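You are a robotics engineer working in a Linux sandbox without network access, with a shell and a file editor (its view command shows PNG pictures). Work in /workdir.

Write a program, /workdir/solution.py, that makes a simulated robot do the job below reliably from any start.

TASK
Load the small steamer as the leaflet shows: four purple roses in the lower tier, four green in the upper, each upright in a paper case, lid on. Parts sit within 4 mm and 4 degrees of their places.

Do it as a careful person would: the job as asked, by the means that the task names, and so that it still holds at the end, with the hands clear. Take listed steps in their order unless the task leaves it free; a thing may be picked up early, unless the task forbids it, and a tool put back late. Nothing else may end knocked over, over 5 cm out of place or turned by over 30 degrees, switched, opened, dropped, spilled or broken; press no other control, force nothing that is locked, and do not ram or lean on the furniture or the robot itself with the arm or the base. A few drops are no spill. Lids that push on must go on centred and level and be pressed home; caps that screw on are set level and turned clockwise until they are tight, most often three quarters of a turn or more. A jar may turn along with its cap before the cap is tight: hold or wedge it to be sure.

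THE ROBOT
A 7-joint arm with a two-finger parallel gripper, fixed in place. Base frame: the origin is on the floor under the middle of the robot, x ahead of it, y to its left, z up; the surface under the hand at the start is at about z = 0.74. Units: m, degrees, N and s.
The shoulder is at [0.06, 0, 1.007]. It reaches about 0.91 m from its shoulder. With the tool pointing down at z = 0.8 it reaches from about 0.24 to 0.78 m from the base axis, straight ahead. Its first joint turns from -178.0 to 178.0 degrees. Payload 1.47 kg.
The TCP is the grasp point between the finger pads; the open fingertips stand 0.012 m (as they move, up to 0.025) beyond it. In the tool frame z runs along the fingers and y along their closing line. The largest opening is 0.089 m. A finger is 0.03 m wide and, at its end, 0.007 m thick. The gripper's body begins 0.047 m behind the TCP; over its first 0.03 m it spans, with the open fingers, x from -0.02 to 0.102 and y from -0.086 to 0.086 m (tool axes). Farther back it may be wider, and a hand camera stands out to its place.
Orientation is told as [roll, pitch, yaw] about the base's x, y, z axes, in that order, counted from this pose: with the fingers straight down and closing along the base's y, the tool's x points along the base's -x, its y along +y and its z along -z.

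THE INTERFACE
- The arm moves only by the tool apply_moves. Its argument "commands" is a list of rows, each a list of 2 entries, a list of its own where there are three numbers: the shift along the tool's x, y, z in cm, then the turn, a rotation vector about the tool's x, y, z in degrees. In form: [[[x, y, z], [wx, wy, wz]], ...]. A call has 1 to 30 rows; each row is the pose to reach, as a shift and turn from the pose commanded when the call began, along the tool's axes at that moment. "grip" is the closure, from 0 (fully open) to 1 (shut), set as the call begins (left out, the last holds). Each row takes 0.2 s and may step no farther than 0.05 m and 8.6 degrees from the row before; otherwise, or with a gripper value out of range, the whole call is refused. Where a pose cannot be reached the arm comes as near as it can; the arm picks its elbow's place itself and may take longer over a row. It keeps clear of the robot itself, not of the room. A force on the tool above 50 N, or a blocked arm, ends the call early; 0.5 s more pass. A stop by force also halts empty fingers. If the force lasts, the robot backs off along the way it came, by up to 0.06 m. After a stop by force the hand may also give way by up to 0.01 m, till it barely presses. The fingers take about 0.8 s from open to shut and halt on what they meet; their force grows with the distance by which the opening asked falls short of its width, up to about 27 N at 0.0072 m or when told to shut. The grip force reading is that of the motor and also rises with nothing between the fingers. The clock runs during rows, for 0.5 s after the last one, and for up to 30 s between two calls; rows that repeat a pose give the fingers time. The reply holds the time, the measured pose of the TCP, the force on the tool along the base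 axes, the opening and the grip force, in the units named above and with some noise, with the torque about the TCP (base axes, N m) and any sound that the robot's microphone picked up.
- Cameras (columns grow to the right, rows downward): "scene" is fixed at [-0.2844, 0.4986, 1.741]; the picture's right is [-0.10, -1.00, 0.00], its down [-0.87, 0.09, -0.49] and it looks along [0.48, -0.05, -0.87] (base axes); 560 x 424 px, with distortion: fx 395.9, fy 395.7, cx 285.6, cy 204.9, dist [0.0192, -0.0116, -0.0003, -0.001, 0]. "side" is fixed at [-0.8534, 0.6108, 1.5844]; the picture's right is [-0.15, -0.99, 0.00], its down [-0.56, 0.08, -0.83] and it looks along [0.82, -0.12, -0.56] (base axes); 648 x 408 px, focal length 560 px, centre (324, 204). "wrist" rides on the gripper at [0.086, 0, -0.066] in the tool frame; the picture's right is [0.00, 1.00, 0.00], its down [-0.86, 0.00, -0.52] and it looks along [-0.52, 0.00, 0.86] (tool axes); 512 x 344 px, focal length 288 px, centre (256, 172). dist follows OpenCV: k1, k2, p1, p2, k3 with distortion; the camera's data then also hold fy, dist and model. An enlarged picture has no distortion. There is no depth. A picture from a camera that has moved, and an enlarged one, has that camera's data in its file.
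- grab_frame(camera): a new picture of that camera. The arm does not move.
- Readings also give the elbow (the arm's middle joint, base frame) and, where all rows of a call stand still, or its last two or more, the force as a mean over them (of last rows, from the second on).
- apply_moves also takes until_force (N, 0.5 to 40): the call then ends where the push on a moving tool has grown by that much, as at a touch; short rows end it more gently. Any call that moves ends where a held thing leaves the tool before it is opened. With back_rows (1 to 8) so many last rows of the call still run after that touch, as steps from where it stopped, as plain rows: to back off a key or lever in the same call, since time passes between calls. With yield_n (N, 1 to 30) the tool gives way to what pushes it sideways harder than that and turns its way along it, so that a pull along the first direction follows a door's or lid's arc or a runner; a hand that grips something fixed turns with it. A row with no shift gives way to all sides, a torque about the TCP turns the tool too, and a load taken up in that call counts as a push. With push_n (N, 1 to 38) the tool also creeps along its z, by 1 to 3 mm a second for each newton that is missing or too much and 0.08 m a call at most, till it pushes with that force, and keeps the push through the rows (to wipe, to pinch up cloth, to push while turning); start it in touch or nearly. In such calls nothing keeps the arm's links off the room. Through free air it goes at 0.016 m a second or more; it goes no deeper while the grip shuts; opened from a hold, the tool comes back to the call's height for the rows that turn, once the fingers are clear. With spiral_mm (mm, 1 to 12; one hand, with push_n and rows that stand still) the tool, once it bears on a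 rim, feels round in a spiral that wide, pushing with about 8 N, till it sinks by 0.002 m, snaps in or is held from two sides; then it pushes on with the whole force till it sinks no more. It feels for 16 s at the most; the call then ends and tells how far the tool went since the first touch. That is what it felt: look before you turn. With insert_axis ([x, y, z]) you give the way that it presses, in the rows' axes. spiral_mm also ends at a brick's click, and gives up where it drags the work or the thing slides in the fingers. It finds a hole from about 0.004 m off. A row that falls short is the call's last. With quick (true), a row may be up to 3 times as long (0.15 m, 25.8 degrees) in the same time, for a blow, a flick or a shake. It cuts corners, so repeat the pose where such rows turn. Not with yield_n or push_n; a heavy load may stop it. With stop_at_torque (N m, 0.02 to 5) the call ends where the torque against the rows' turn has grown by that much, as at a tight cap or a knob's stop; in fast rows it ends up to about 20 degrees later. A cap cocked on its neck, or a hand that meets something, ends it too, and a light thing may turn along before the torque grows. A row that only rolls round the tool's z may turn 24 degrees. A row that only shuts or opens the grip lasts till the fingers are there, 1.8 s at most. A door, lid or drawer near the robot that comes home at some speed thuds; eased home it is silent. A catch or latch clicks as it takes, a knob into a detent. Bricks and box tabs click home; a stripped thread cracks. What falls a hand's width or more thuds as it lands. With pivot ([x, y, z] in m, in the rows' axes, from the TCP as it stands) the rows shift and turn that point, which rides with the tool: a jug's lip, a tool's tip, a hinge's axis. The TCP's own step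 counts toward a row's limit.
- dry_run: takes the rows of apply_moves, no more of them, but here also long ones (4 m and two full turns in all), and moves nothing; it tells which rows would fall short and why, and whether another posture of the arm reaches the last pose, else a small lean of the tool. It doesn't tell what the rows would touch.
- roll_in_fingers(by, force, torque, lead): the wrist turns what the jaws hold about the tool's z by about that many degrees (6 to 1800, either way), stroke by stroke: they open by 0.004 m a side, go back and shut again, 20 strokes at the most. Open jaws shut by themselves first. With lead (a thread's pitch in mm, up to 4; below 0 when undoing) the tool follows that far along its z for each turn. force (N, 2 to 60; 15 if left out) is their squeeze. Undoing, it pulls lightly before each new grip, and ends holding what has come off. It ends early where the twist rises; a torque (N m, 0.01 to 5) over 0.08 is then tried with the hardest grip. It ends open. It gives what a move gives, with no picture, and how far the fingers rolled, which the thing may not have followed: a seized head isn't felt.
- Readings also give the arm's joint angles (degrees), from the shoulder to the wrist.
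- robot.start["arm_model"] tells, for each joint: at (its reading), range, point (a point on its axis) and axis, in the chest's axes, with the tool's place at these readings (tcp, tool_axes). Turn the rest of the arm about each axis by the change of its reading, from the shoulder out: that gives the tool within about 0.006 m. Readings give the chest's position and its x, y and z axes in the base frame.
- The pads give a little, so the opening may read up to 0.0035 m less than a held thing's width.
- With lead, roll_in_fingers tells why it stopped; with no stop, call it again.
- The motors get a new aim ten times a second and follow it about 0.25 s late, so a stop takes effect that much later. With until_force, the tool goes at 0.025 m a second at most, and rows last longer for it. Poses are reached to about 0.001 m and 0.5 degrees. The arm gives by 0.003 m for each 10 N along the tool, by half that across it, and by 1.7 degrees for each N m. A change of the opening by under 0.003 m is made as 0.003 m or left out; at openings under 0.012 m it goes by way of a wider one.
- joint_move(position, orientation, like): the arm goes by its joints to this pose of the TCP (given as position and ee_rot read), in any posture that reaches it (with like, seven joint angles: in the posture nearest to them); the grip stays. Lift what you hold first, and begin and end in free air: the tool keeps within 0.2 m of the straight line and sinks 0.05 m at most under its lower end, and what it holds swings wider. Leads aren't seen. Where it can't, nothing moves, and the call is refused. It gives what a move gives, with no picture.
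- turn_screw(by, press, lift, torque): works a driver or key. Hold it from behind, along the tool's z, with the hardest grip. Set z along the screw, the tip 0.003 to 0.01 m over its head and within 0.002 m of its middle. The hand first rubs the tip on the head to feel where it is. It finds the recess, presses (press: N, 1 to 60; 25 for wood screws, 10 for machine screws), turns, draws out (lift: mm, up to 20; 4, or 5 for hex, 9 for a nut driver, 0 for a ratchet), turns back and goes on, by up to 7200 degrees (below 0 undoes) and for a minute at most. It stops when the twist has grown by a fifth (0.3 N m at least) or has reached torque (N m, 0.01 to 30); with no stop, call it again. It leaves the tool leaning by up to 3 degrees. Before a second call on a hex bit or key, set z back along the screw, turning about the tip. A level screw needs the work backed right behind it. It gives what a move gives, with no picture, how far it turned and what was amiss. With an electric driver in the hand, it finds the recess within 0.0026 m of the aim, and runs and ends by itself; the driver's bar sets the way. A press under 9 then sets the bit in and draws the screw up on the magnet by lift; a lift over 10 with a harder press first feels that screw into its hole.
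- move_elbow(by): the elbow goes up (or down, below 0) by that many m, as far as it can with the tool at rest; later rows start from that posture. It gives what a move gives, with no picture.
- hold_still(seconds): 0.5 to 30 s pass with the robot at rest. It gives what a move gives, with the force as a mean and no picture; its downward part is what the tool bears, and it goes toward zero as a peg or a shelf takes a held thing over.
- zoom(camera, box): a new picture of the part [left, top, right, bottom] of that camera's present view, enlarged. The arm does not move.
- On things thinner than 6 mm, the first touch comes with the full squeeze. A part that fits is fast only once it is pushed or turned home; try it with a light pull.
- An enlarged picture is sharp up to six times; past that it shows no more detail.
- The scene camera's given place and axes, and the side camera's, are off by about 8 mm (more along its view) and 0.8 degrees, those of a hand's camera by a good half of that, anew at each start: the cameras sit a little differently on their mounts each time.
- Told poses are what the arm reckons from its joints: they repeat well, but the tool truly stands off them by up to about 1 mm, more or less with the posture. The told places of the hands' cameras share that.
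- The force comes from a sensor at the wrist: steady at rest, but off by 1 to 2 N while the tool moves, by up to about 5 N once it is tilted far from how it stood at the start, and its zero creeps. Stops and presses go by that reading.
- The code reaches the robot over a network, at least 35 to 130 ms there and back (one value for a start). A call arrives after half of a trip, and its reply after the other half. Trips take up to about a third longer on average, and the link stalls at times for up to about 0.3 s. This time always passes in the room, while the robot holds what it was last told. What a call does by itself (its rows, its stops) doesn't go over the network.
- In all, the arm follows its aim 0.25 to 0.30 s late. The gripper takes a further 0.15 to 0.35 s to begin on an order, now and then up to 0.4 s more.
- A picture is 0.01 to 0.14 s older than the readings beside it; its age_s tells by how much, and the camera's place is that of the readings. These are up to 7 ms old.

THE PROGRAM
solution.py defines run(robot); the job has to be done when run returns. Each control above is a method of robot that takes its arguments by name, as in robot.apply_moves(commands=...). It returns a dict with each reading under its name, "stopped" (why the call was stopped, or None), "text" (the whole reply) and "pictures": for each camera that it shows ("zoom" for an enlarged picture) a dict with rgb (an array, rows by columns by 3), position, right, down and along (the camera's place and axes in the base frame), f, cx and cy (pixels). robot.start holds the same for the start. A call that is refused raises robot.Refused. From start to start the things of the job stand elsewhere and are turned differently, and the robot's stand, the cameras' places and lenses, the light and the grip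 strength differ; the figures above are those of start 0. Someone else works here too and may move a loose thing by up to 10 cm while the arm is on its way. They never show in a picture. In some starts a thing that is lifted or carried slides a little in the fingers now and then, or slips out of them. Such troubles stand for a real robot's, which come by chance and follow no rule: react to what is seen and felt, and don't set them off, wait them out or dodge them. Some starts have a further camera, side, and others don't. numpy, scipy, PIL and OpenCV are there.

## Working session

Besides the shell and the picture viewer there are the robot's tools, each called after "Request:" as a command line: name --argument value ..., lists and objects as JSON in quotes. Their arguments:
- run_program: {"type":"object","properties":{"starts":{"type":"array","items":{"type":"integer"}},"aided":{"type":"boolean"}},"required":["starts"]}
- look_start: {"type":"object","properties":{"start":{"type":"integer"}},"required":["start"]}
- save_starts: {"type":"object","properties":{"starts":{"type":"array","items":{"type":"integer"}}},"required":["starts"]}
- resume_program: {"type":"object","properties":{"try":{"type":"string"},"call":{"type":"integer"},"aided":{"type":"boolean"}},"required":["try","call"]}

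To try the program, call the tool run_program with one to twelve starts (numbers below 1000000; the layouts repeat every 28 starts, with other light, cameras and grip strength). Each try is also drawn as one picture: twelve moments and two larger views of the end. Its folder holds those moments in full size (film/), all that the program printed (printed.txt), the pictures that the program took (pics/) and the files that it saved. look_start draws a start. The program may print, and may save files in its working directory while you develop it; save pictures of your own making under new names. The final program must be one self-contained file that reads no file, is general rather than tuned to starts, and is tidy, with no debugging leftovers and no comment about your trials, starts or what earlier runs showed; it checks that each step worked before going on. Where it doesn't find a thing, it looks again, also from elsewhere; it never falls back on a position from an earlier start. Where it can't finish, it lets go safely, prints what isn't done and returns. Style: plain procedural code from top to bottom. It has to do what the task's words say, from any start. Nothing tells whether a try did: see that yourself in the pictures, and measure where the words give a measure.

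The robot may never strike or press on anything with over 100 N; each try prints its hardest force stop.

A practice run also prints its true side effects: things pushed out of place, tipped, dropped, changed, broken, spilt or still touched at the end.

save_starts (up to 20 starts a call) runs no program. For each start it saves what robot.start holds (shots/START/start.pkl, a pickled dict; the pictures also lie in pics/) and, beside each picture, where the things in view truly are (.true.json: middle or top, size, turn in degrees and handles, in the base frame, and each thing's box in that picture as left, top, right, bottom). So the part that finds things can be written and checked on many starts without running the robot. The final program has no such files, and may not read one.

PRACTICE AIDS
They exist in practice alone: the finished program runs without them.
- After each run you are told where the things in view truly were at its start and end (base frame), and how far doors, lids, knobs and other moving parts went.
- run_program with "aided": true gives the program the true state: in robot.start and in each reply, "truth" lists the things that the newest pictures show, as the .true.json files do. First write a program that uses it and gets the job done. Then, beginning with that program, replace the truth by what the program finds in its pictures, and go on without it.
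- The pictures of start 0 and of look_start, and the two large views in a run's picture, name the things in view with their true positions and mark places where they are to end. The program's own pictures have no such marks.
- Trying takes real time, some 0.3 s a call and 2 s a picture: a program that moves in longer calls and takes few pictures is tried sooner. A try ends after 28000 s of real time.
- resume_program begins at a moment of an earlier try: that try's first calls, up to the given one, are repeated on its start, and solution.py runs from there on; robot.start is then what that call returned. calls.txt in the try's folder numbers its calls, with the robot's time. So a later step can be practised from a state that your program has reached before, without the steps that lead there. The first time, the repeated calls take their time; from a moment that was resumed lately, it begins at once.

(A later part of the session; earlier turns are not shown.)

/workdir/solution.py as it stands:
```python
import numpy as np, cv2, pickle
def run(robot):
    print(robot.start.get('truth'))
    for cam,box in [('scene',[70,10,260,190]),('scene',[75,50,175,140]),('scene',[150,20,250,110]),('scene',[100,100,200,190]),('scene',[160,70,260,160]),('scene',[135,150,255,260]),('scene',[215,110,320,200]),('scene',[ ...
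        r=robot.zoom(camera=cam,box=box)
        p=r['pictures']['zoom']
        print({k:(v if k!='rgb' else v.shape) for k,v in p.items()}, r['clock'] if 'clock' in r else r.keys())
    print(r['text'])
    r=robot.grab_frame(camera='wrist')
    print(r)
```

```bash
cd /workdir; ls -R runs/003_start3 | head -60; cat runs/003_start3/calls.txt; head -c 6000 runs/003_start3/printed.txt | tail -c 3500
```

```text
runs/003_start3:
calls.txt
film
film.png
pics
printed.txt
solution.py

runs/003_start3/film:
00_0s.png
01_0s.png
02_0s.png
03_0s.png
04_0s.png
05_0s.png
06_1s.png
07_1s.png
08_1s.png
09_1s.png
10_1s.png
11_1s.png

runs/003_start3/pics:
000_scene.json
000_scene.png
000_side.json
000_side.png
000_wrist.json
000_wrist.png
001_zoom.json
001_zoom.png
002_zoom.json
002_zoom.png
003_zoom.json
003_zoom.png
004_zoom.json
004_zoom.png
005_zoom.json
005_zoom.png
006_zoom.json
006_zoom.png
007_zoom.json
007_zoom.png
008_zoom.json
008_zoom.png
009_zoom.json
009_zoom.png
010_zoom.json
010_zoom.png
011_wrist.json
011_wrist.png
1 0.1 s zoom
2 0.1 s zoom
3 0.2 s zoom
4 0.2 s zoom
5 0.3 s zoom
6 0.4 s zoom
7 0.4 s zoom
8 0.5 s zoom
9 0.5 s zoom
10 0.6 s zoom
11 0.7 s grab_frame
707]), 'f': 1101.9, 'cx': 560.6, 'cy': 454.6, 'age_s': 0.048, 'rgb': (420, 560, 3)} dict_keys(['stopped', 'text', '2.34 times; it has an f, cx and cy of its own', 'truth', 'pictures'])
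{'position': array([0.0624, 0.845 , 1.5239]), 'right': array([-0.7779, -0.6284,  0.    ]), 'down': array([-0.4215,  0.5217, -0.7417]), 'along': array([ 0.4661, -0.577 , -0.6707]), 'f': 2203.7, 'cx': 1027.6, 'cy': 722.3, 'age_s': 0.042, 'rgb': (420, 560, 3)} dict_keys(['stopped', 'text', '4.68 times; it has an f, cx and cy of its own', 'truth', 'pictures'])
{'position': array([0.0624, 0.845 , 1.5239]), 'right': array([-0.7779, -0.6284,  0.    ]), 'down': array([-0.4215,  0.5217, -0.7417]), 'along': array([ 0.4661, -0.577 , -0.6707]), 'f': 2205.8, 'cx': 679.3, 'cy': 863.4, 'age_s': 0.025, 'rgb': (420, 560, 3)} dict_keys(['stopped', 'text', '4.68 times; it has an f, cx and cy of its own', 'truth', 'pictures'])
{'position': array([0.0624, 0.845 , 1.5239]), 'right': array([-0.7779, -0.6284,  0.    ]), 'down': array([-0.4215,  0.5217, -0.7417]), 'along': array([ 0.4661, -0.577 , -0.6707]), 'f': 2199.7, 'cx': 911.1, 'cy': 489.1, 'age_s': 0.028, 'rgb': (420, 560, 3)} dict_keys(['stopped', 'text', '4.67 times; it has an f, cx and cy of its own', 'truth', 'pictures'])
{'position': array([0.0624, 0.845 , 1.5239]), 'right': array([-0.7779, -0.6284,  0.    ]), 'down': array([-0.4215,  0.5217, -0.7417]), 'along': array([ 0.4661, -0.577 , -0.6707]), 'f': 2199.7, 'cx': 632.0, 'cy': 629.1, 'age_s': 0.055, 'rgb': (420, 560, 3)} dict_keys(['stopped', 'text', '4.67 times; it has an f, cx and cy of its own', 'truth', 'pictures'])
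{'position': array([0.0624, 0.845 , 1.5239]), 'right': array([-0.7779, -0.6284,  0.    ]), 'down': array([-0.4215,  0.5217, -0.7417]), 'along': array([ 0.4661, -0.577 , -0.6707]), 'f': 1797.9, 'cx': 625.0, 'cy': 209.6, 'age_s': 0.048, 'rgb': (420, 560, 3)} dict_keys(['stopped', 'text', '3.82 times; it has an f, cx and cy of its own', 'truth', 'pictures'])
{'position': array([0.0624, 0.845 , 1.5239]), 'right': array([-0.7779, -0.6284,  0.    ]), 'down': array([-0.4215,  0.5217, -0.7417]), 'along': array([ 0.4661, -0.577 , -0.6707]), 'f': 2197.6, 'cx': 364.1, 'cy': 442.6, 'age_s': 0.041, 'rgb': (420, 560, 3)} dict_keys(['stopped', 'text', '4.67 times; it has an f, cx and cy of its own', 'truth', 'pictures'])
{'position': array([0.0624, 0.845 , 1.5239]), 'right': array([-0.7779, -0.6284,  0.    ]), 'down': array([-0.4215,  0.5217, -0.7417]), 'along': array([ 0.4661, -0.577 , -0.6707]), 'f': 2325.2, 'cx': -1.0, 'cy': 295.9, 'age_s': 0.024, 'rgb': (420, 560, 3)} dict_keys(['stopped', 'text', '4.94 times; it has an f, cx and cy of its own', 'truth', 'pictures'])
{'position': array([0.0624, 0.845 , 1.5239]), 'right': array([-0.7779, -0.6284,  0.    ]), 'down': array([-0.4215,  0.5217, -0.7417]), 'along': array([ 0.4661, -0.577 , -0.6707]), 'f': 2030.9, 'cx': 368.5, 'cy': 47.6, 'age_s': 0.051, 'rgb': (420, 560, 3)} dict_keys(['stopped', 'text', '4.31 times; it has an f, cx and cy of its own', 'truth', 'pictures'])
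{'position': array([0.0624, 0.845 , 1.5239]), 'right': array([-0.7779, -0.6284,  0.    ]), 'down': array([-0.4215,  0.5217, -0.7417]), 'along': array([ 0.4661, -0.577 , -0.6707]), 'f': 1721.8, 'cx': -138.0, 'cy': 492.4, 'age_s': 0.044, 'rgb': (420, 560, 3)} dict_keys(['stopped', 'text', '3.66 times; it has an f, cx and cy of its own', 'truth', 'pictures'])
3.66 times; it has an f, cx and cy of its own
{'stopped': None, 'text': 'taken', 'taken': '',
```

```bash
cd /workdir; cat > tile.py <<'E'
import cv2,sys,numpy as np
out=sys.argv[1]; n=int(sys.argv[2]); ims=[]
for f in sys.argv[3:]:
    im=cv2.imread(f); cv2.putText(im,f.split('/')[-1][:-4],(3,14),0,0.5,(0,0,255),1); ims.append(im)
h=max(i.shape[0] for i in ims); w=max(i.shape[1] for i in ims)
ims=[cv2.copyMakeBorder(i,0,h-i.shape[0],0,w-i.shape[1],0) for i in ims]
while len(ims)%n: ims.append(ims[0]*0)
cv2.imwrite(out,np.vstack([np.hstack(ims[i:i+n]) for i in range(0,len(ims),n)]))
E
python3 tile.py v/a.png 3 runs/003_start3/pics/00[1-5]_zoom.png;python3 tile.py v/b.png 3 runs/003_start3/pics/00[6-9]_zoom.png runs/003_start3/pics/010_zoom.png
```

```text
(no output)
```

View /workdir/v/a.png

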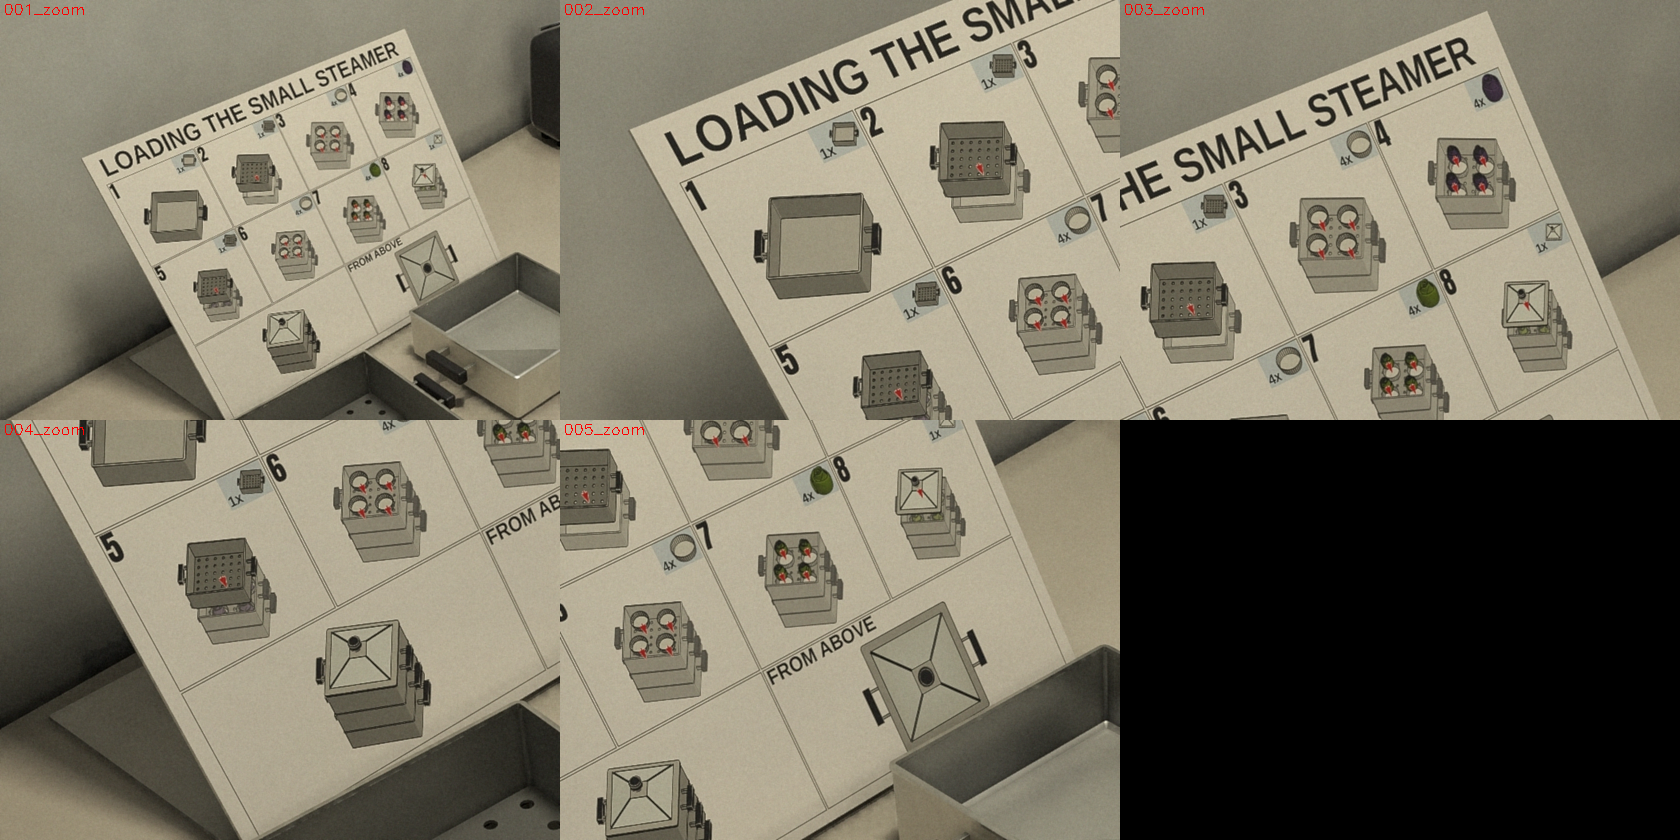

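View /workdir/v/b.png

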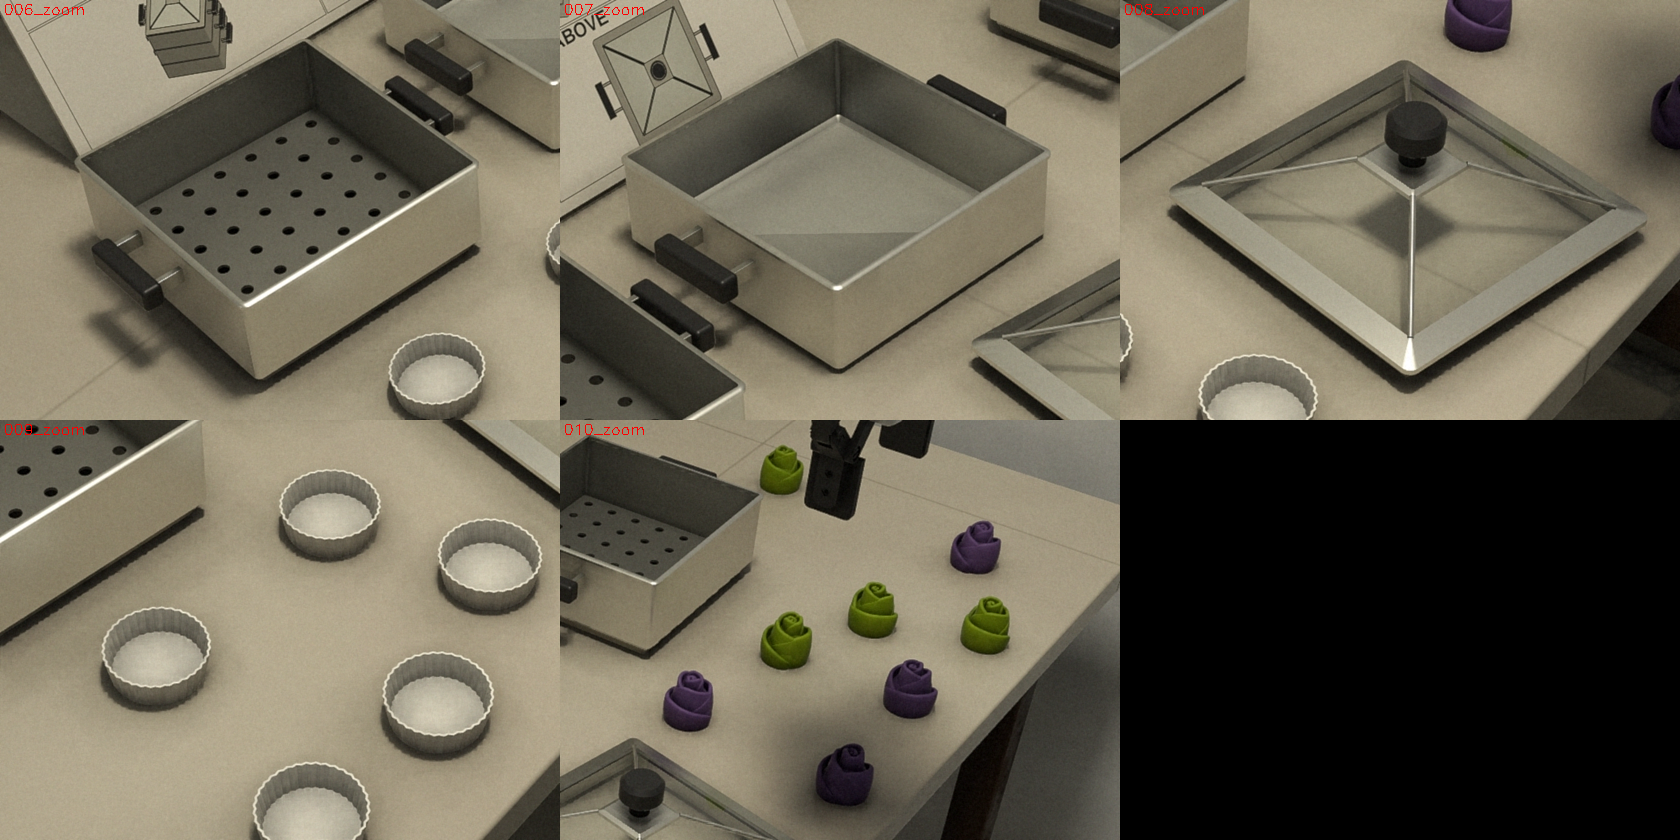

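View /workdir/runs/003_start3/film.png

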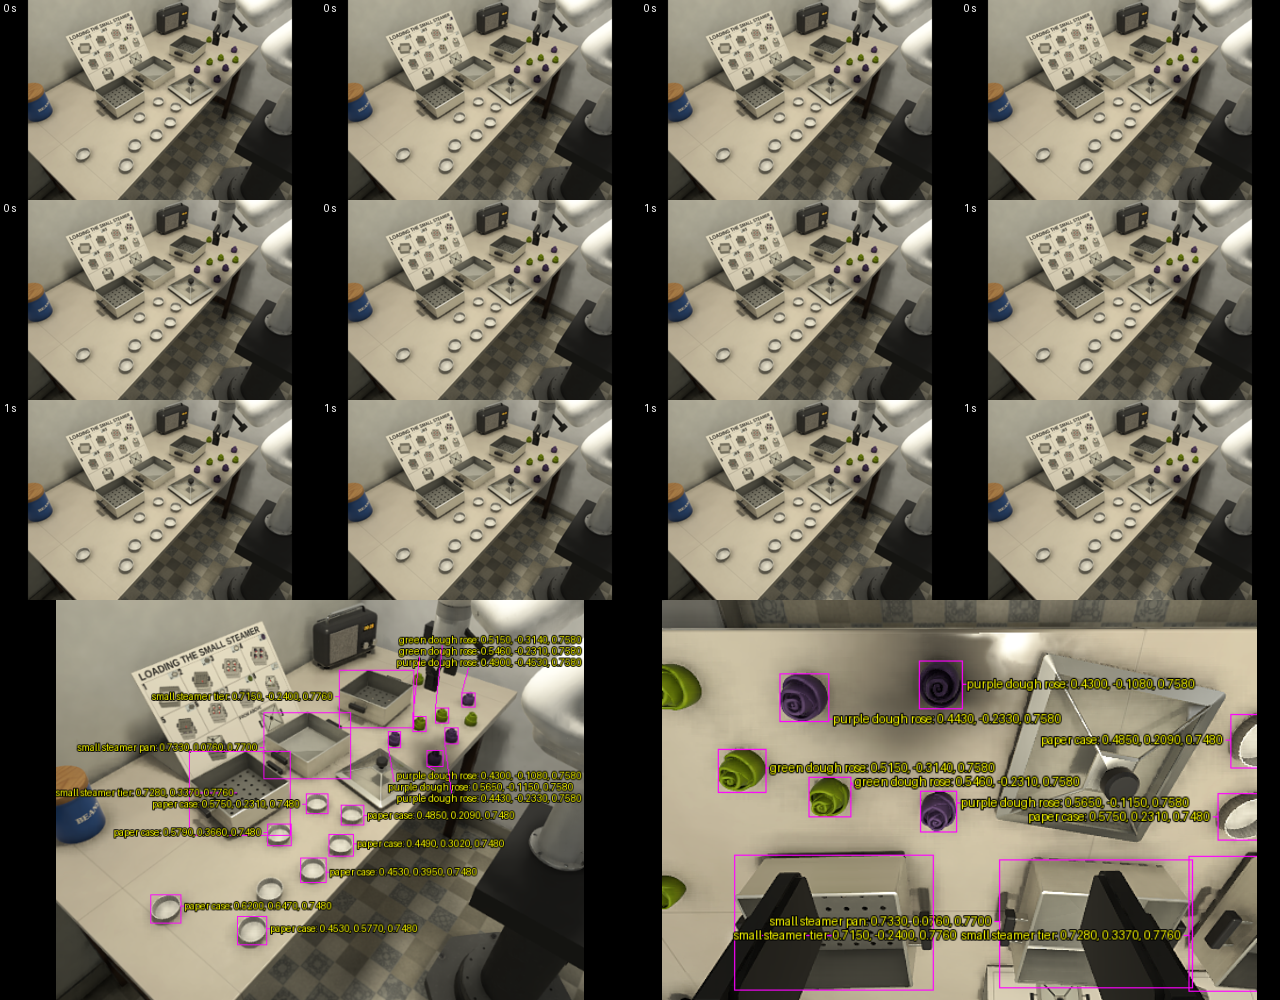

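```bash
cd /workdir; cat > lay.py <<'E'
import json,numpy as np,cv2,glob
ims=[]
for i in range(28):
    th={}
    for f in sorted(glob.glob(f'shots/{i}/pics/*.true.json')):
        for t in json.load(open(f))['things']: th[(t['name'],tuple(t['centre']))]=t
    th=list(th.values())
    pan=[t for t in th if 'pan' in t['name']][0]
    a=np.radians(pan['yaw'])
    s=f"{i} n={len(th)} pan {pan['centre']} r={np.hypot(*pan['centre'][:2]):.3f} yaw {pan['yaw']} {pan['size']} "
    for t in th:
        if 'tier' in t['name']: s+=f"| tier {t['centre'][:2]} r={np.hypot(*t['centre'][:2]):.3f} y{t['yaw']} "
    rs=[np.hypot(*t['centre'][:2]) for t in th if 'steamer' not in t['name']]
    sm=np.array([t['centre'][:2] for t in th if 'steamer' not in t['name']])
    D=np.linalg.norm(sm[:,None]-sm[None],axis=2)+np.eye(len(sm))
    print(s,f'small r {min(rs):.3f}..{max(rs):.3f} dmin {D.min():.3f}', {tuple(t['size']) for t in th if 'steamer' not in t['name']})
    im=np.full((330,400,3),255,np.uint8)
    P=lambda p:(int(220-p[1]*240),int(260-p[0]*240))
    cv2.circle(im,P((0,0)),8,(0,0,0),-1); cv2.circle(im,P((0,0)),int(.78*240),(200,200,200),1)
    for t in th:
        c=np.array(t['centre'][:2]); a=np.radians(t['yaw']); u=np.array([np.cos(a),np.sin(a)]); v=np.array([-u[1],u[0]])
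        if 'steamer' in t['name']:
            cv2.polylines(im,[np.array([P(c+.085*(x*u+y*v)) for x,y in[(1,1),(1,-1),(-1,-1),(-1,1)]])],True,(0,0,255) if 'pan' in t['name'] else (0,0,0))
            cv2.line(im,P(c-.114*u),P(c+.114*u),(100,100,100))
        else: cv2.circle(im,P(c),int(t['size'][0]*120),(0,160,0) if 'green' in t['name'] else (160,0,160) if 'purple' in t['name'] else (255,100,0),1)
    cv2.putText(im,str(i),(5,20),0,0.7,(0,0,255),2); ims.append(im)
cv2.imwrite('v/a.png',np.vstack([np.hstack(ims[i:i+4]) for i in range(0,28,4)]))
E
python3 lay.py
```

```text
0 n=16 pan [0.443, 0.487, 0.77] r=0.658 yaw -47.0 [0.228, 0.17, 0.06] | tier [0.266, 0.668] r=0.719 y-46.0 | tier [0.665, 0.267] r=0.717 y-41.0  small r 0.463..0.804 dmin 0.082 {(0.042, 0.042, 0.036), (0.056, 0.053, 0.017)}
1 n=16 pan [0.671, -0.03, 0.77] r=0.672 yaw -84.0 [0.228, 0.17, 0.06] | tier [0.661, 0.239] r=0.703 y-89.0 | tier [0.737, -0.447] r=0.862 y85.0  small r 0.417..0.800 dmin 0.083 {(0.042, 0.042, 0.036), (0.056, 0.053, 0.017)}
2 n=16 pan [0.595, 0.458, 0.77] r=0.751 yaw -45.0 [0.228, 0.17, 0.06] | tier [0.392, 0.614] r=0.728 y-43.0 | tier [0.752, 0.25] r=0.792 y-45.0  small r 0.483..0.880 dmin 0.075 {(0.042, 0.042, 0.036), (0.056, 0.053, 0.017)}
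3 n=16 pan [0.733, 0.076, 0.77] r=0.737 yaw -95.0 [0.228, 0.17, 0.06] | tier [0.728, 0.337] r=0.802 y-97.0 | tier [0.715, -0.24] r=0.754 y-89.0  small r 0.443..0.896 dmin 0.089 {(0.042, 0.042, 0.036), (0.056, 0.053, 0.017)}
4 n=16 pan [0.525, 0.513, 0.77] r=0.734 yaw -44.0 [0.228, 0.17, 0.06] | tier [0.327, 0.674] r=0.749 y-45.0 | tier [0.864, 0.249] r=0.899 y138.0  small r 0.490..0.825 dmin 0.078 {(0.042, 0.042, 0.036), (0.056, 0.053, 0.017)}
5 n=16 pan [0.551, 0.385, 0.77] r=0.672 yaw -46.0 [0.228, 0.17, 0.06] | tier [0.353, 0.563] r=0.665 y-41.0 | tier [0.81, 0.109] r=0.817 y-129.0  small r 0.355..0.773 dmin 0.077 {(0.042, 0.042, 0.036), (0.056, 0.053, 0.017)}
6 n=16 pan [0.552, 0.384, 0.77] r=0.672 yaw -47.0 [0.228, 0.17, 0.06] | tier [0.339, 0.55] r=0.646 y-57.0 | tier [0.769, 0.087] r=0.774 y139.0  small r 0.372..0.845 dmin 0.069 {(0.042, 0.042, 0.036), (0.056, 0.053, 0.017)}
7 n=16 pan [0.595, 0.437, 0.77] r=0.738 yaw -42.0 [0.228, 0.17, 0.06] | tier [0.381, 0.619] r=0.727 y-47.0 | tier [0.797, 0.256] r=0.837 y-51.0  small r 0.446..0.860 dmin 0.091 {(0.042, 0.042, 0.036), (0.056, 0.053, 0.017)}
8 n=16 pan [0.555, 0.513, 0.77] r=0.756 yaw 134.0 [0.228, 0.17, 0.06] | tier [0.347, 0.678] r=0.762 y-51.0 | tier [0.704, 0.324] r=0.775 y40.0  small r 0.433..0.831 dmin 0.086 {(0.042, 0.042, 0.036), (0.056, 0.053, 0.017)}
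9 n=16 pan [0.525, 0.417, 0.77] r=0.670 yaw -43.0 [0.228, 0.17, 0.06] | tier [0.303, 0.758] r=0.816 y-146.0 | tier [0.783, 0.233] r=0.817 y-42.0  small r 0.419..0.802 dmin 0.080 {(0.042, 0.042, 0.036), (0.056, 0.053, 0.017)}
10 n=16 pan [0.615, 0.021, 0.77] r=0.615 yaw -87.0 [0.228, 0.17, 0.06] | tier [0.667, 0.389] r=0.772 y-98.0 | tier [0.66, -0.245] r=0.704 y-90.0  small r 0.421..0.776 dmin 0.082 {(0.042, 0.042, 0.036), (0.056, 0.053, 0.017)}
11 n=16 pan [0.496, 0.47, 0.77] r=0.683 yaw 44.0 [0.228, 0.17, 0.06] | tier [0.265, 0.761] r=0.806 y-140.0 | tier [0.668, 0.315] r=0.739 y-38.0  small r 0.410..0.784 dmin 0.086 {(0.042, 0.042, 0.036), (0.056, 0.053, 0.017)}
12 n=16 pan [0.661, -0.042, 0.77] r=0.662 yaw -86.0 [0.228, 0.17, 0.06] | tier [0.696, 0.333] r=0.772 y75.0 | tier [0.654, -0.302] r=0.720 y-81.0  small r 0.468..0.792 dmin 0.082 {(0.042, 0.042, 0.036), (0.056, 0.053, 0.017)}
13 n=16 pan [0.475, 0.418, 0.77] r=0.633 yaw -57.0 [0.228, 0.17, 0.06] | tier [0.265, 0.592] r=0.649 y-50.0 | tier [0.646, 0.215] r=0.681 y-45.0  small r 0.351..0.828 dmin 0.079 {(0.042, 0.042, 0.036), (0.056, 0.053, 0.017)}
14 n=16 pan [0.48, 0.445, 0.77] r=0.655 yaw -40.0 [0.228, 0.17, 0.06] | tier [0.279, 0.62] r=0.680 y43.0 | tier [0.766, 0.169] r=0.784 y100.0  small r 0.407..0.763 dmin 0.077 {(0.042, 0.042, 0.036), (0.056, 0.053, 0.017)}
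15 n=16 pan [0.552, 0.436, 0.77] r=0.703 yaw -37.0 [0.228, 0.17, 0.06] | tier [0.326, 0.732] r=0.801 y44.0 | tier [0.738, 0.233] r=0.774 y-49.0  small r 0.402..0.727 dmin 0.078 {(0.042, 0.042, 0.036), (0.056, 0.053, 0.017)}
16 n=16 pan [0.688, 0.056, 0.77] r=0.690 yaw -93.0 [0.228, 0.17, 0.06] | tier [0.677, 0.349] r=0.762 y-110.0 | tier [0.658, -0.205] r=0.689 y-90.0  small r 0.441..0.856 dmin 0.084 {(0.042, 0.042, 0.036), (0.056, 0.053, 0.017)}
17 n=16 pan [0.529, 0.502, 0.77] r=0.729 yaw -42.0 [0.228, 0.17, 0.06] | tier [0.327, 0.674] r=0.749 y-45.0 | tier [0.801, 0.245] r=0.838 y144.0  small r 0.449..0.879 dmin 0.080 {(0.042, 0.042, 0.036), (0.056, 0.053, 0.017)}
18 n=16 pan [0.533, 0.433, 0.77] r=0.687 yaw 47.0 [0.228, 0.17, 0.06] | tier [0.295, 0.698] r=0.758 y-43.0 | tier [0.68, 0.248] r=0.724 y-45.0  small r 0.409..0.810 dmin 0.094 {(0.042, 0.042, 0.036), (0.056, 0.053, 0.017)}
19 n=16 pan [0.696, -0.043, 0.77] r=0.697 yaw 96.0 [0.228, 0.17, 0.06] | tier [0.669, 0.231] r=0.708 y-100.0 | tier [0.737, -0.452] r=0.865 y-111.0  small r 0.360..0.757 dmin 0.068 {(0.042, 0.042, 0.036), (0.056, 0.053, 0.017)}
20 n=16 pan [0.65, 0.057, 0.77] r=0.652 yaw -91.0 [0.228, 0.17, 0.06] | tier [0.626, 0.364] r=0.724 y4.0 | tier [0.62, -0.223] r=0.659 y-94.0  small r 0.346..0.742 dmin 0.085 {(0.042, 0.042, 0.036), (0.056, 0.053, 0.017)}
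21 n=16 pan [0.459, 0.436, 0.77] r=0.633 yaw 147.0 [0.228, 0.17, 0.06] | tier [0.197, 0.71] r=0.737 y155.0 | tier [0.751, 0.2] r=0.777 y-130.0  small r 0.402..0.701 dmin 0.083 {(0.042, 0.042, 0.036), (0.056, 0.053, 0.017)}
22 n=16 pan [0.628, -0.071, 0.77] r=0.632 yaw 173.0 [0.228, 0.17, 0.06] | tier [0.609, 0.323] r=0.689 y-82.0 | tier [0.639, -0.328] r=0.718 y-77.0  small r 0.352..0.824 dmin 0.079 {(0.042, 0.042, 0.036), (0.056, 0.053, 0.017)}
23 n=16 pan [0.66, 0.065, 0.77] r=0.663 yaw -93.0 [0.228, 0.17, 0.06] | tier [0.631, 0.324] r=0.709 y92.0 | tier [0.633, -0.189] r=0.661 y-87.0  small r 0.417..0.838 dmin 0.088 {(0.042, 0.042, 0.036), (0.056, 0.053, 0.017)}
24 n=16 pan [0.433, 0.519, 0.77] r=0.676 yaw -47.0 [0.228, 0.17, 0.06] | tier [0.145, 0.81] r=0.823 y-61.0 | tier [0.639, 0.335] r=0.721 y-52.0  small r 0.453..0.796 dmin 0.073 {(0.042, 0.042, 0.036), (0.056, 0.053, 0.017)}
25 n=16 pan [0.553, 0.408, 0.77] r=0.687 yaw -47.0 [0.228, 0.17, 0.06] | tier [0.323, 0.63] r=0.708 y-37.0 | tier [0.876, 0.175] r=0.893 y135.0  small r 0.417..0.765 dmin 0.082 {(0.042, 0.042, 0.036), (0.056, 0.053, 0.017)}
26 n=16 pan [0.551, 0.456, 0.77] r=0.715 yaw -41.0 [0.228, 0.17, 0.06] | tier [0.366, 0.703] r=0.793 y-46.0 | tier [0.737, 0.251] r=0.779 y-37.0  small r 0.454..0.840 dmin 0.087 {(0.042, 0.042, 0.036), (0.056, 0.053, 0.017)}
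27 n=16 pan [0.618, -0.103, 0.77] r=0.627 yaw -5.0 [0.228, 0.17, 0.06] | tier [0.638, 0.146] r=0.654 y-105.0 | tier [0.62, -0.337] r=0.706 y-88.0  small r 0.329..0.788 dmin 0.072 {(0.042, 0.042, 0.036), (0.056, 0.053, 0.017)}
```

View /workdir/v/a.png

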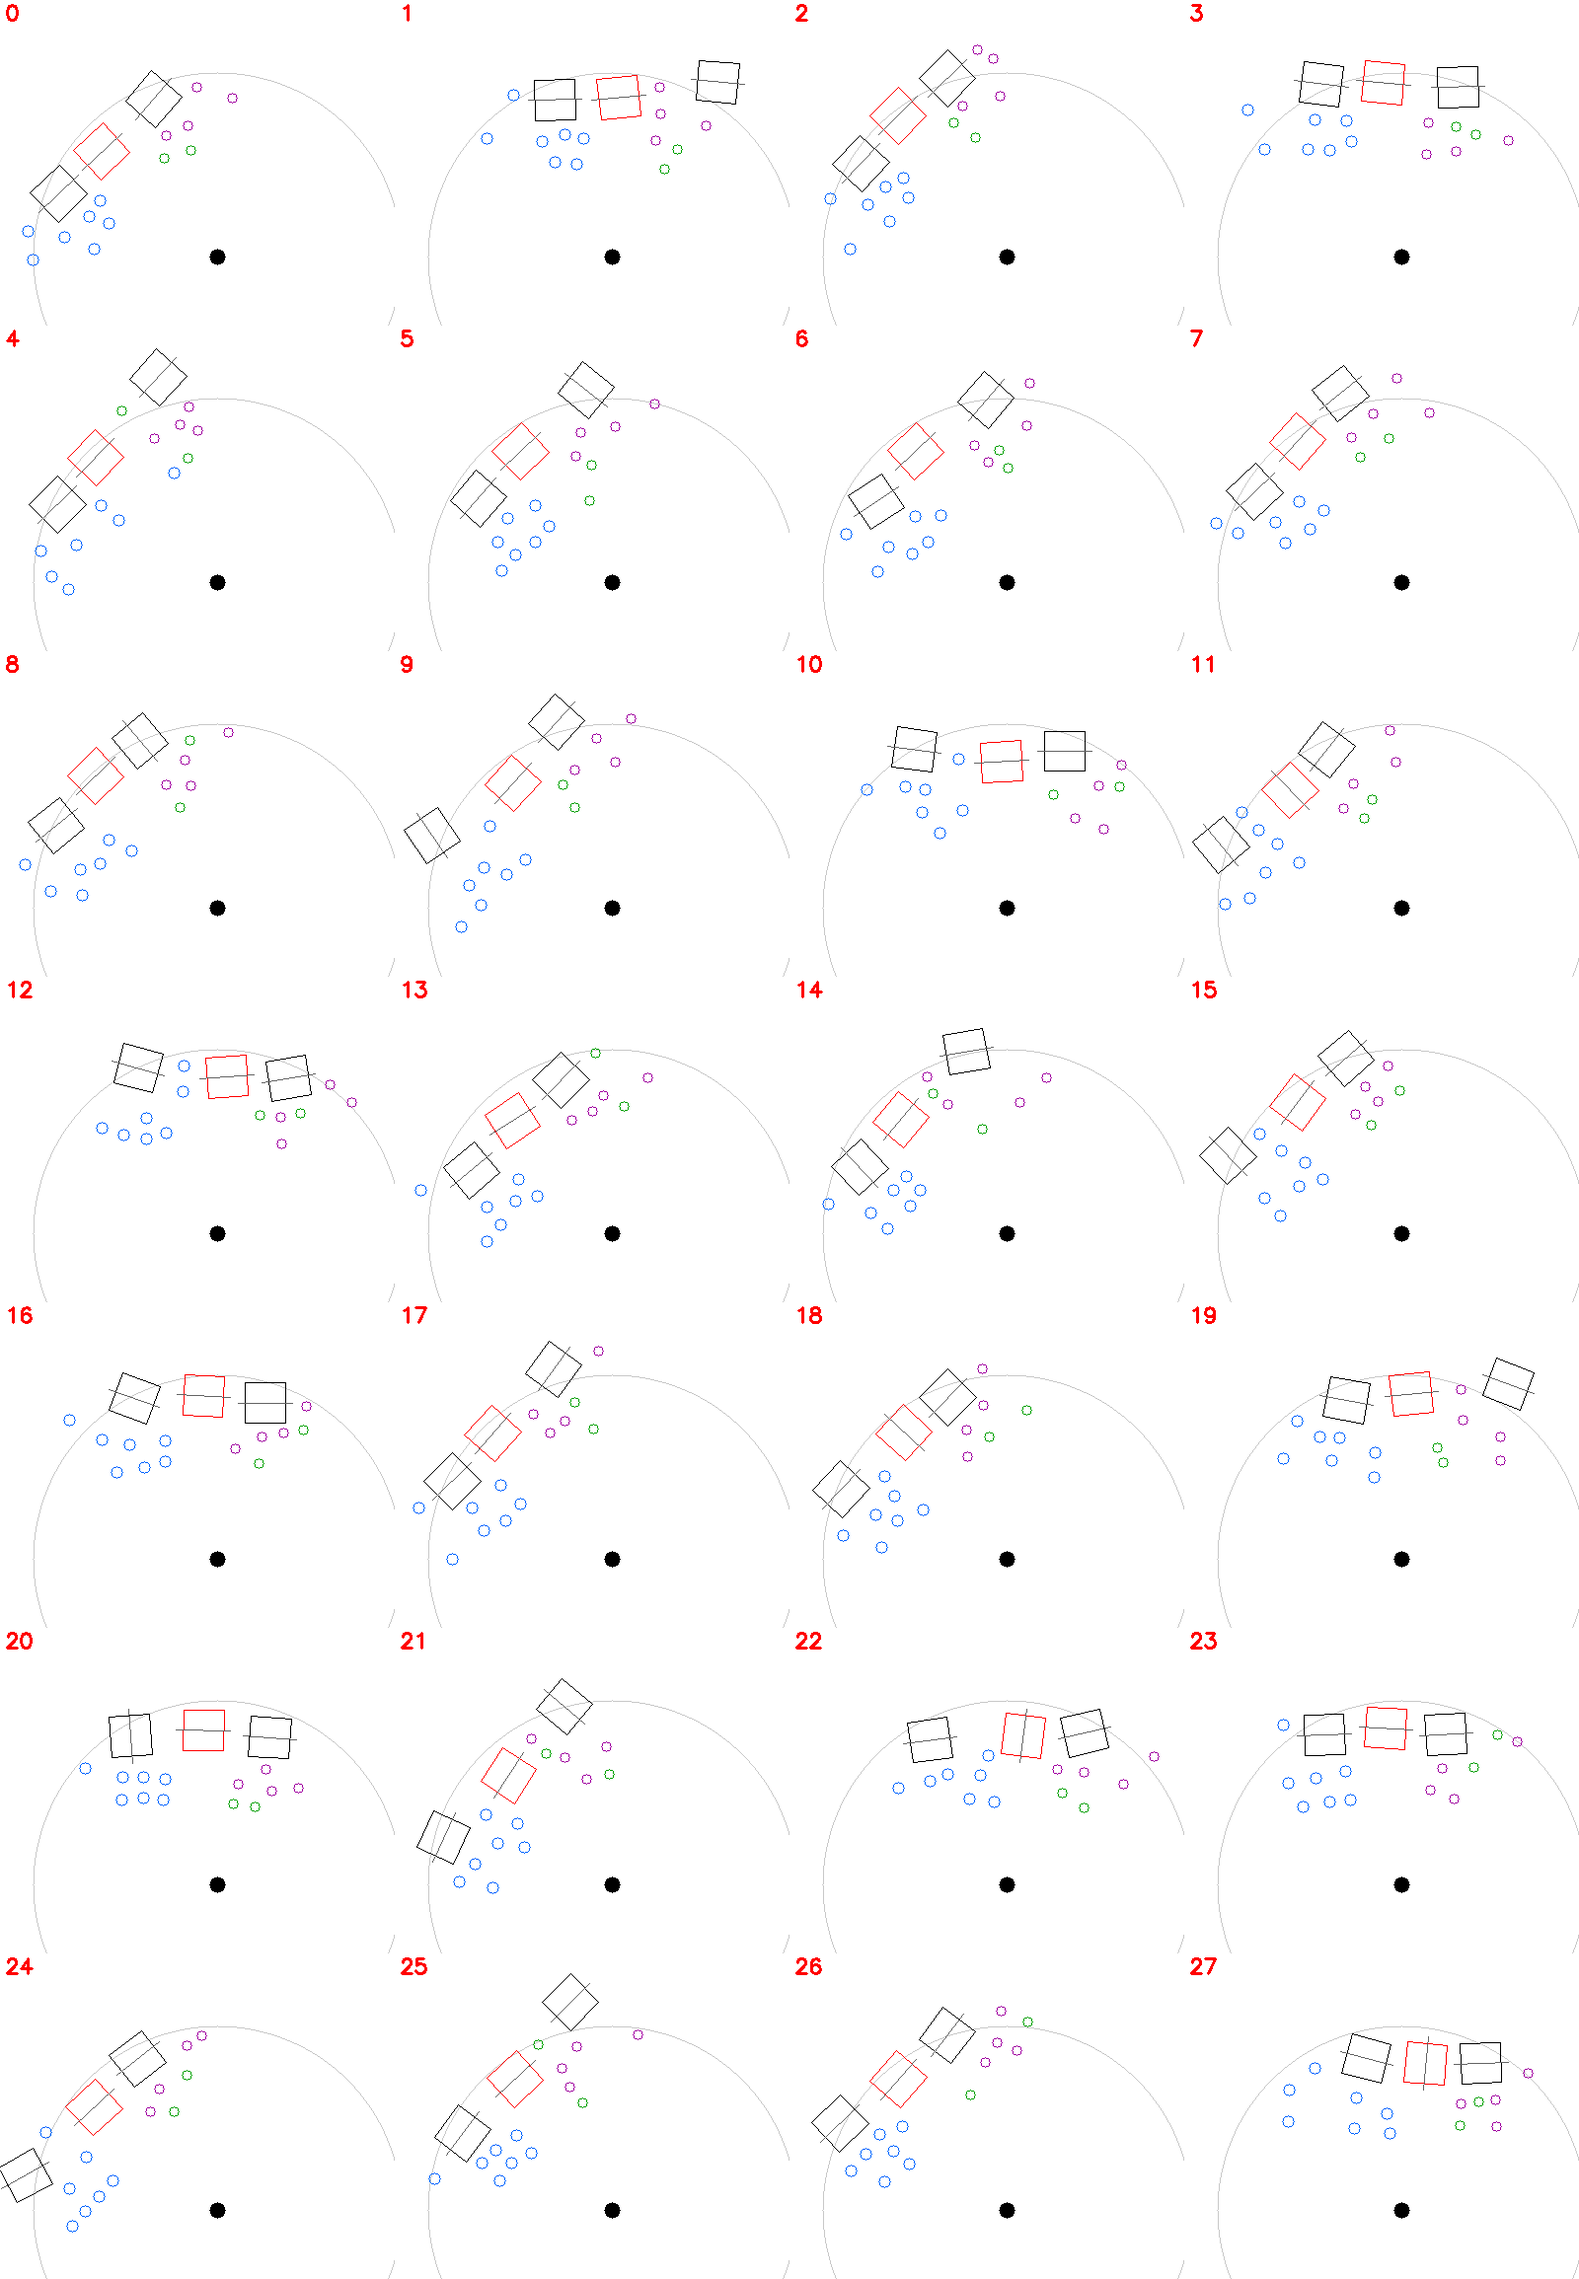

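```bash
cd /workdir; cat > lib0.py <<'E'
import time, pickle
import numpy as np, cv2
from scipy.spatial.transform import Rotation as Rot
R0=np.diag([-1.,1,-1]); SH=np.array([0.06,0,1.007])
class S: pass
s=S()
def rot_of(rpy): return Rot.from_euler('xyz',rpy,degrees=True).as_matrix()@R0
def frame(head,tilt=0.):
    """tool x heads along `head` (deg); the fingers lean by tilt toward it"""
    return Rot.from_euler('z',head,degrees=True).as_matrix()@Rot.from_euler('y',-tilt,degrees=True).as_matrix()@np.diag([1.,-1,-1])
def az(p): return np.degrees(np.arctan2(p[1],p[0]-SH[0]))
def note(r):
    s.r=r
    if 'position' in r:
        s.p=np.array(r['position']); s.R=rot_of(r['ee_rot']); s.q=np.array(r['joint angles']); s.gap=r['finger_gap']
    return r
def init(robot):
    s.robot=robot; note(robot.start); s.cp=s.p.copy(); s.cR=s.R.copy(); s.n=0
def send(poses,**kw):
    rows=[[list(map(float,100*s.cR.T@(p-s.cp))),list(map(float,Rot.from_matrix(s.cR.T@R).as_rotvec(degrees=True)))] for p,R in poses]
    t=time.time()
    r=note(s.robot.apply_moves(commands=rows,**kw))
    s.cp,s.cR=poses[-1]
    e=1000*(s.p-s.cp); er=Rot.from_matrix(s.R@s.cR.T).as_rotvec(degrees=True)
    print(f"[{r['clock']:.1f}] p {s.p} err {e.round(1)} {er.round(2)} F {r['ft_force']} M {r['moment']} gap {s.gap} gf {r['grip_force']} q {s.q} {r['stopped'] or ''} {time.time()-t:.1f}s", {k:v for k,v in r.items() if k not in ('clock','position','ee_rot','ft_force','moment','finger_gap','grip_force','joint angles','elbow','chest position','chest axes','text','stopped','pictures','truth')})
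    if r['stopped']: s.cp,s.cR=s.p.copy(),s.R.copy()
    return r
def line(p0,R0_,p,R,step=0.045,turn=8.):
    w=Rot.from_matrix(R0_.T@R).as_rotvec()
    n=int(max(1,np.ceil(np.linalg.norm(p-p0)/step),np.ceil(np.degrees(np.linalg.norm(w))/turn)))
    return [(p0+(p-p0)*k/n,R0_@Rot.from_rotvec(w*k/n).as_matrix()) for k in range(1,n+1)]
def go(p,R=None,step=0.045,hold=0,**kw):
    p=np.array(p,float); R=s.cR if R is None else R
    ps=line(s.cp,s.cR,p,R,step)+[(p,R)]*hold
    for i in range(0,len(ps),30):
        r=send(ps[i:i+30],**kw)
        if r['stopped']: break
    return r
def jm(p,R,like=None):
    rpy=Rot.from_matrix(R@R0.T).as_euler('xyz',degrees=True)
    kw={} if like is None else {'like':[float(x) for x in like]}
    r=note(s.robot.joint_move(position=[float(x) for x in p],orientation=[float(x) for x in rpy],**kw))
    s.cp,s.cR=np.array(p,float),R
    print('jm',r['text'])
    return r
def grip(g,n=1): return send([(s.cp,s.cR)]*n,grip=float(g))
def snap(name,cam='wrist',box=None):
    r=s.robot.grab_frame(camera=cam) if box is None else s.robot.zoom(camera=cam,box=[int(b) for b in box])
    p=dict(r['pictures'][cam if box is None else 'zoom']); p['tp']=s.p; p['tR']=s.R; p['gap']=s.gap; p['truth']=r.get('truth')
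    pickle.dump(p,open(f'{name}.pkl','wb')); cv2.imwrite(f'{name}.png',p['rgb'][:,:,::-1]); return p
def proj(c,P):
    d=np.asarray(P)-c['position']; z=d@c['along']
    return np.stack([c['cx']+c['f']*(d@c['right'])/z,c['cy']+c['f']*(d@c['down'])/z],-1)
def watch(name,P,half=0.1,cam='scene'):
    c=s.robot.start['pictures'][cam]; u,v=proj(c,P); h=c['f']*half/((np.array(P)-c['position'])@c['along'])
    H,W=c['rgb'].shape[:2]
    return snap(name,cam,[max(0,u-h*1.33),max(0,v-h),min(W,u+h*1.33),min(H,v+h)])
def things(name,r=None):
    return [t for t in (r or s.robot.start)['truth'] if name in t['name']]
E
cat > exp.py <<'E'
def run(robot):
    init(robot)
    r=go(s.p+[0,0,0.02]); print(r['text'], r['pictures'].keys())
    p=np.array([0.5,0.1,1.0])
    jm(p,frame(0,0),like=[10,0,0,100,0,90,10])
    snap('a0')
    go([0.5,0.35,0.93],frame(52+0,0))
    watch('g0',s.p+[0,0,0.05],0.11)
    go(s.cp,frame(-50,0)); watch('g1',s.p+[0,0,0.05],0.11)
    for g in (0.2,0.4,0.5,0.6,0.8,0.9,1.0):
        grip(g); 
        if g in(0.4,1.0): watch(f'g2_{g}',s.p+[0,0,0.03],0.08); snap(f'w_{g}')
    go(s.cp,frame(40,0)); watch('g3',s.p+[0,0,0.03],0.08)
    grip(0)
    go([0.62,0.08,1.12],frame(0,31)); snap('a1')
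    go([0.66,0.08,1.12],frame(0,60)); snap('a2')
    go([0.66,0.08,1.0],frame(0,70)); snap('a3')
E
cat lib0.py exp.py > solution.py
```

```text
(no output)
```

Request:
run_program --starts '[3]' --aided true

```text
start 3: the program ran to its end; ended at 29 s after 27 calls; force stops 0; side effects: none; picture: runs/004_start3/film.png
truly, at the start (base frame, m): small steamer pan middle [0.733, 0.076, 0.77], turned -95.0 degrees; small steamer tier middle [0.728, 0.337, 0.776], turned -97.0 degrees; paper case middle [0.575, 0.231, 0.748], turned -22.0 degrees; purple dough rose middle [0.43, -0.108, 0.758], turned -103.0 degrees; paper case middle [0.453, 0.577, 0.748], turned 17.0 degrees; purple dough rose middle [0.565, -0.115, 0.758], turned -10.0 degrees; paper case middle [0.62, 0.647, 0.748], turned 85.0 degrees; purple dough rose middle [0.49, -0.453, 0.758], turned -96.0 degrees; paper case middle [0.579, 0.366, 0.748], turned 111.0 degrees; purple dough rose middle [0.443, -0.233, 0.758], turned 64.0 degrees; small steamer tier middle [0.715, -0.24, 0.776], turned -89.0 degrees; paper case middle [0.485, 0.209, 0.748], turned 85.0 degrees; green dough rose middle [0.546, -0.231, 0.758], turned -73.0 degrees; paper case middle [0.449, 0.302, 0.748], turned 57.0 degrees; green dough rose middle [0.515, -0.314, 0.758], turned 47.0 degrees; paper case middle [0.453, 0.395, 0.748], turned -70.0 degrees
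truly, at the end (base frame, m): small steamer pan middle [0.733, 0.076, 0.77], turned -95.0 degrees; small steamer tier middle [0.728, 0.337, 0.776], turned -97.0 degrees; paper case middle [0.575, 0.231, 0.748], turned -22.0 degrees; purple dough rose middle [0.43, -0.108, 0.758], turned -103.0 degrees; paper case middle [0.453, 0.577, 0.748], turned 17.0 degrees; purple dough rose middle [0.565, -0.115, 0.758], turned -10.0 degrees; paper case middle [0.62, 0.647, 0.748], turned 85.0 degrees; purple dough rose middle [0.49, -0.453, 0.758], turned -96.0 degrees; paper case middle [0.579, 0.366, 0.748], turned 111.0 degrees; purple dough rose middle [0.443, -0.233, 0.758], turned 64.0 degrees; small steamer tier middle [0.715, -0.24, 0.776], turned -89.0 degrees; paper case middle [0.485, 0.209, 0.748], turned 85.0 degrees; green dough rose middle [0.546, -0.231, 0.758], turned -73.0 degrees; paper case middle [0.449, 0.302, 0.748], turned 57.0 degrees; green dough rose middle [0.515, -0.314, 0.758], turned 47.0 degrees; paper case middle [0.453, 0.395, 0.748], turned -70.0 degrees
41 gf 0.0 q [34.9 19.4  4.1 98.2 -1.3 62.5 89.4]  1.2s {'mean force': [-0.36, 0.21, 0.28], "joints allow a turn about the tool's z of": [90.0, -300.0]}
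[14.7] p [0.5003 0.3502 0.9298] err [ 0.3  0.2 -0.2] [ 0.22  0.05 -0.1 ] F [-0.2, 0.1, 0.2] M [-0.01, -0.02, -0.01] gap 0.0359 gf 0.1 q [34.9 19.4  4.1 98.2 -1.3 62.5 89.4]  0.9s {'mean force': [-0.36, 0.23, 0.26], "joints allow a turn about the tool's z of": [90.0, -300.0]}
[15.9] p [0.5002 0.3502 0.9298] err [ 0.2  0.2 -0.2] [ 0.22  0.05 -0.1 ] F [-0.3, 0.1, 0.2] M [-0.02, -0.05, -0.01] gap 0.0181 gf 0.1 q [34.9 19.4  4.1 98.2 -1.3 62.5 89.4]  1.0s {'mean force': [-0.37, 0.19, 0.21], "joints allow a turn about the tool's z of": [90.0, -300.0]}
[17.3] p [0.5002 0.3502 0.9298] err [ 0.2  0.2 -0.2] [ 0.22  0.05 -0.1 ] F [-0.3, 0.3, 0.1] M [-0.04, -0.03, 0.0] gap 0.008 gf 0.0 q [34.9 19.4  4.1 98.2 -1.3 62.5 89.4]  1.0s {'mean force': [-0.37, 0.19, 0.26], "joints allow a turn about the tool's z of": [90.0, -300.0]}
[18.5] p [0.5002 0.3502 0.9298] err [ 0.2  0.2 -0.2] [ 0.22  0.05 -0.1 ] F [-0.3, 0.4, 0.3] M [-0.06, -0.04, 0.0] gap 0.0 gf 22.4 q [34.9 19.4  4.1 98.2 -1.3 62.5 89.4]  1.8s {'mean force': [-0.34, 0.23, 0.27], "joints allow a turn about the tool's z of": [90.0, -300.0]}
[21.6] p [0.5003 0.35   0.9303] err [0.3 0.  0.3] [-0.08 -0.06 -0.  ] F [-0.4, 0.3, 0.4] M [-0.05, -0.05, -0.01] gap 0.0 gf 22.6 q [24.8 20.1 15.9 97.9 -6.1 62.9  2.6]  3.0s {"joints allow a turn about the tool's z of": [180.0, -210.0]}
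[23.5] p [0.5003 0.3501 0.9302] err [0.3 0.1 0.2] [ 0.   0.  -0.1] F [-0.2, 0.2, 0.4] M [-0.02, -0.04, -0.01] gap 0.0888 gf 0.0 q [24.8 20.1 15.8 97.9 -6.1 62.8  2.6]  1.6s {'mean force': [-0.3, 0.14, 0.49], "joints allow a turn about the tool's z of": [180.0, -210.0]}
[25.7] p [0.6198 0.0802 1.1202] err [-0.2  0.2  0.2] [0.34 0.1  0.11] F [-0.3, 0.2, 0.4] M [-0.02, -0.01, -0.04] gap 0.0888 gf 0.1 q [  8.1  -5.6   1.4 110.   -6.2  45.1  12.7]  2.3s {"joints allow a turn about the tool's z of": [160.0, -190.0]}
[27.2] p [0.6601 0.0798 1.1212] err [ 0.1 -0.2  1.2] [-0.05 -0.   -0.09] F [-0.3, 0.6, 0.6] M [-0.03, 0.02, -0.1] gap 0.0888 gf 0.0 q [ -7.5  -4.9   9.9 123.6 -52.8   2.1  54.7]  1.3s {"joints allow a turn about the tool's z of": [220.0, -230.0]}
[29.0] p [0.6596 0.0803 1.0005] err [-0.4  0.3  0.5] [-0.07 -0.    0.11] F [0.0, 0.3, 0.2] M [0.01, 0.0, -0.07] gap 0.0888 gf 0.1 q [ -11.4    4.7   19.3  122.6 -154.8   18.7  157.1]  1.2s {"joints allow a turn about the tool's z of": [20.0, -330.0]}
```

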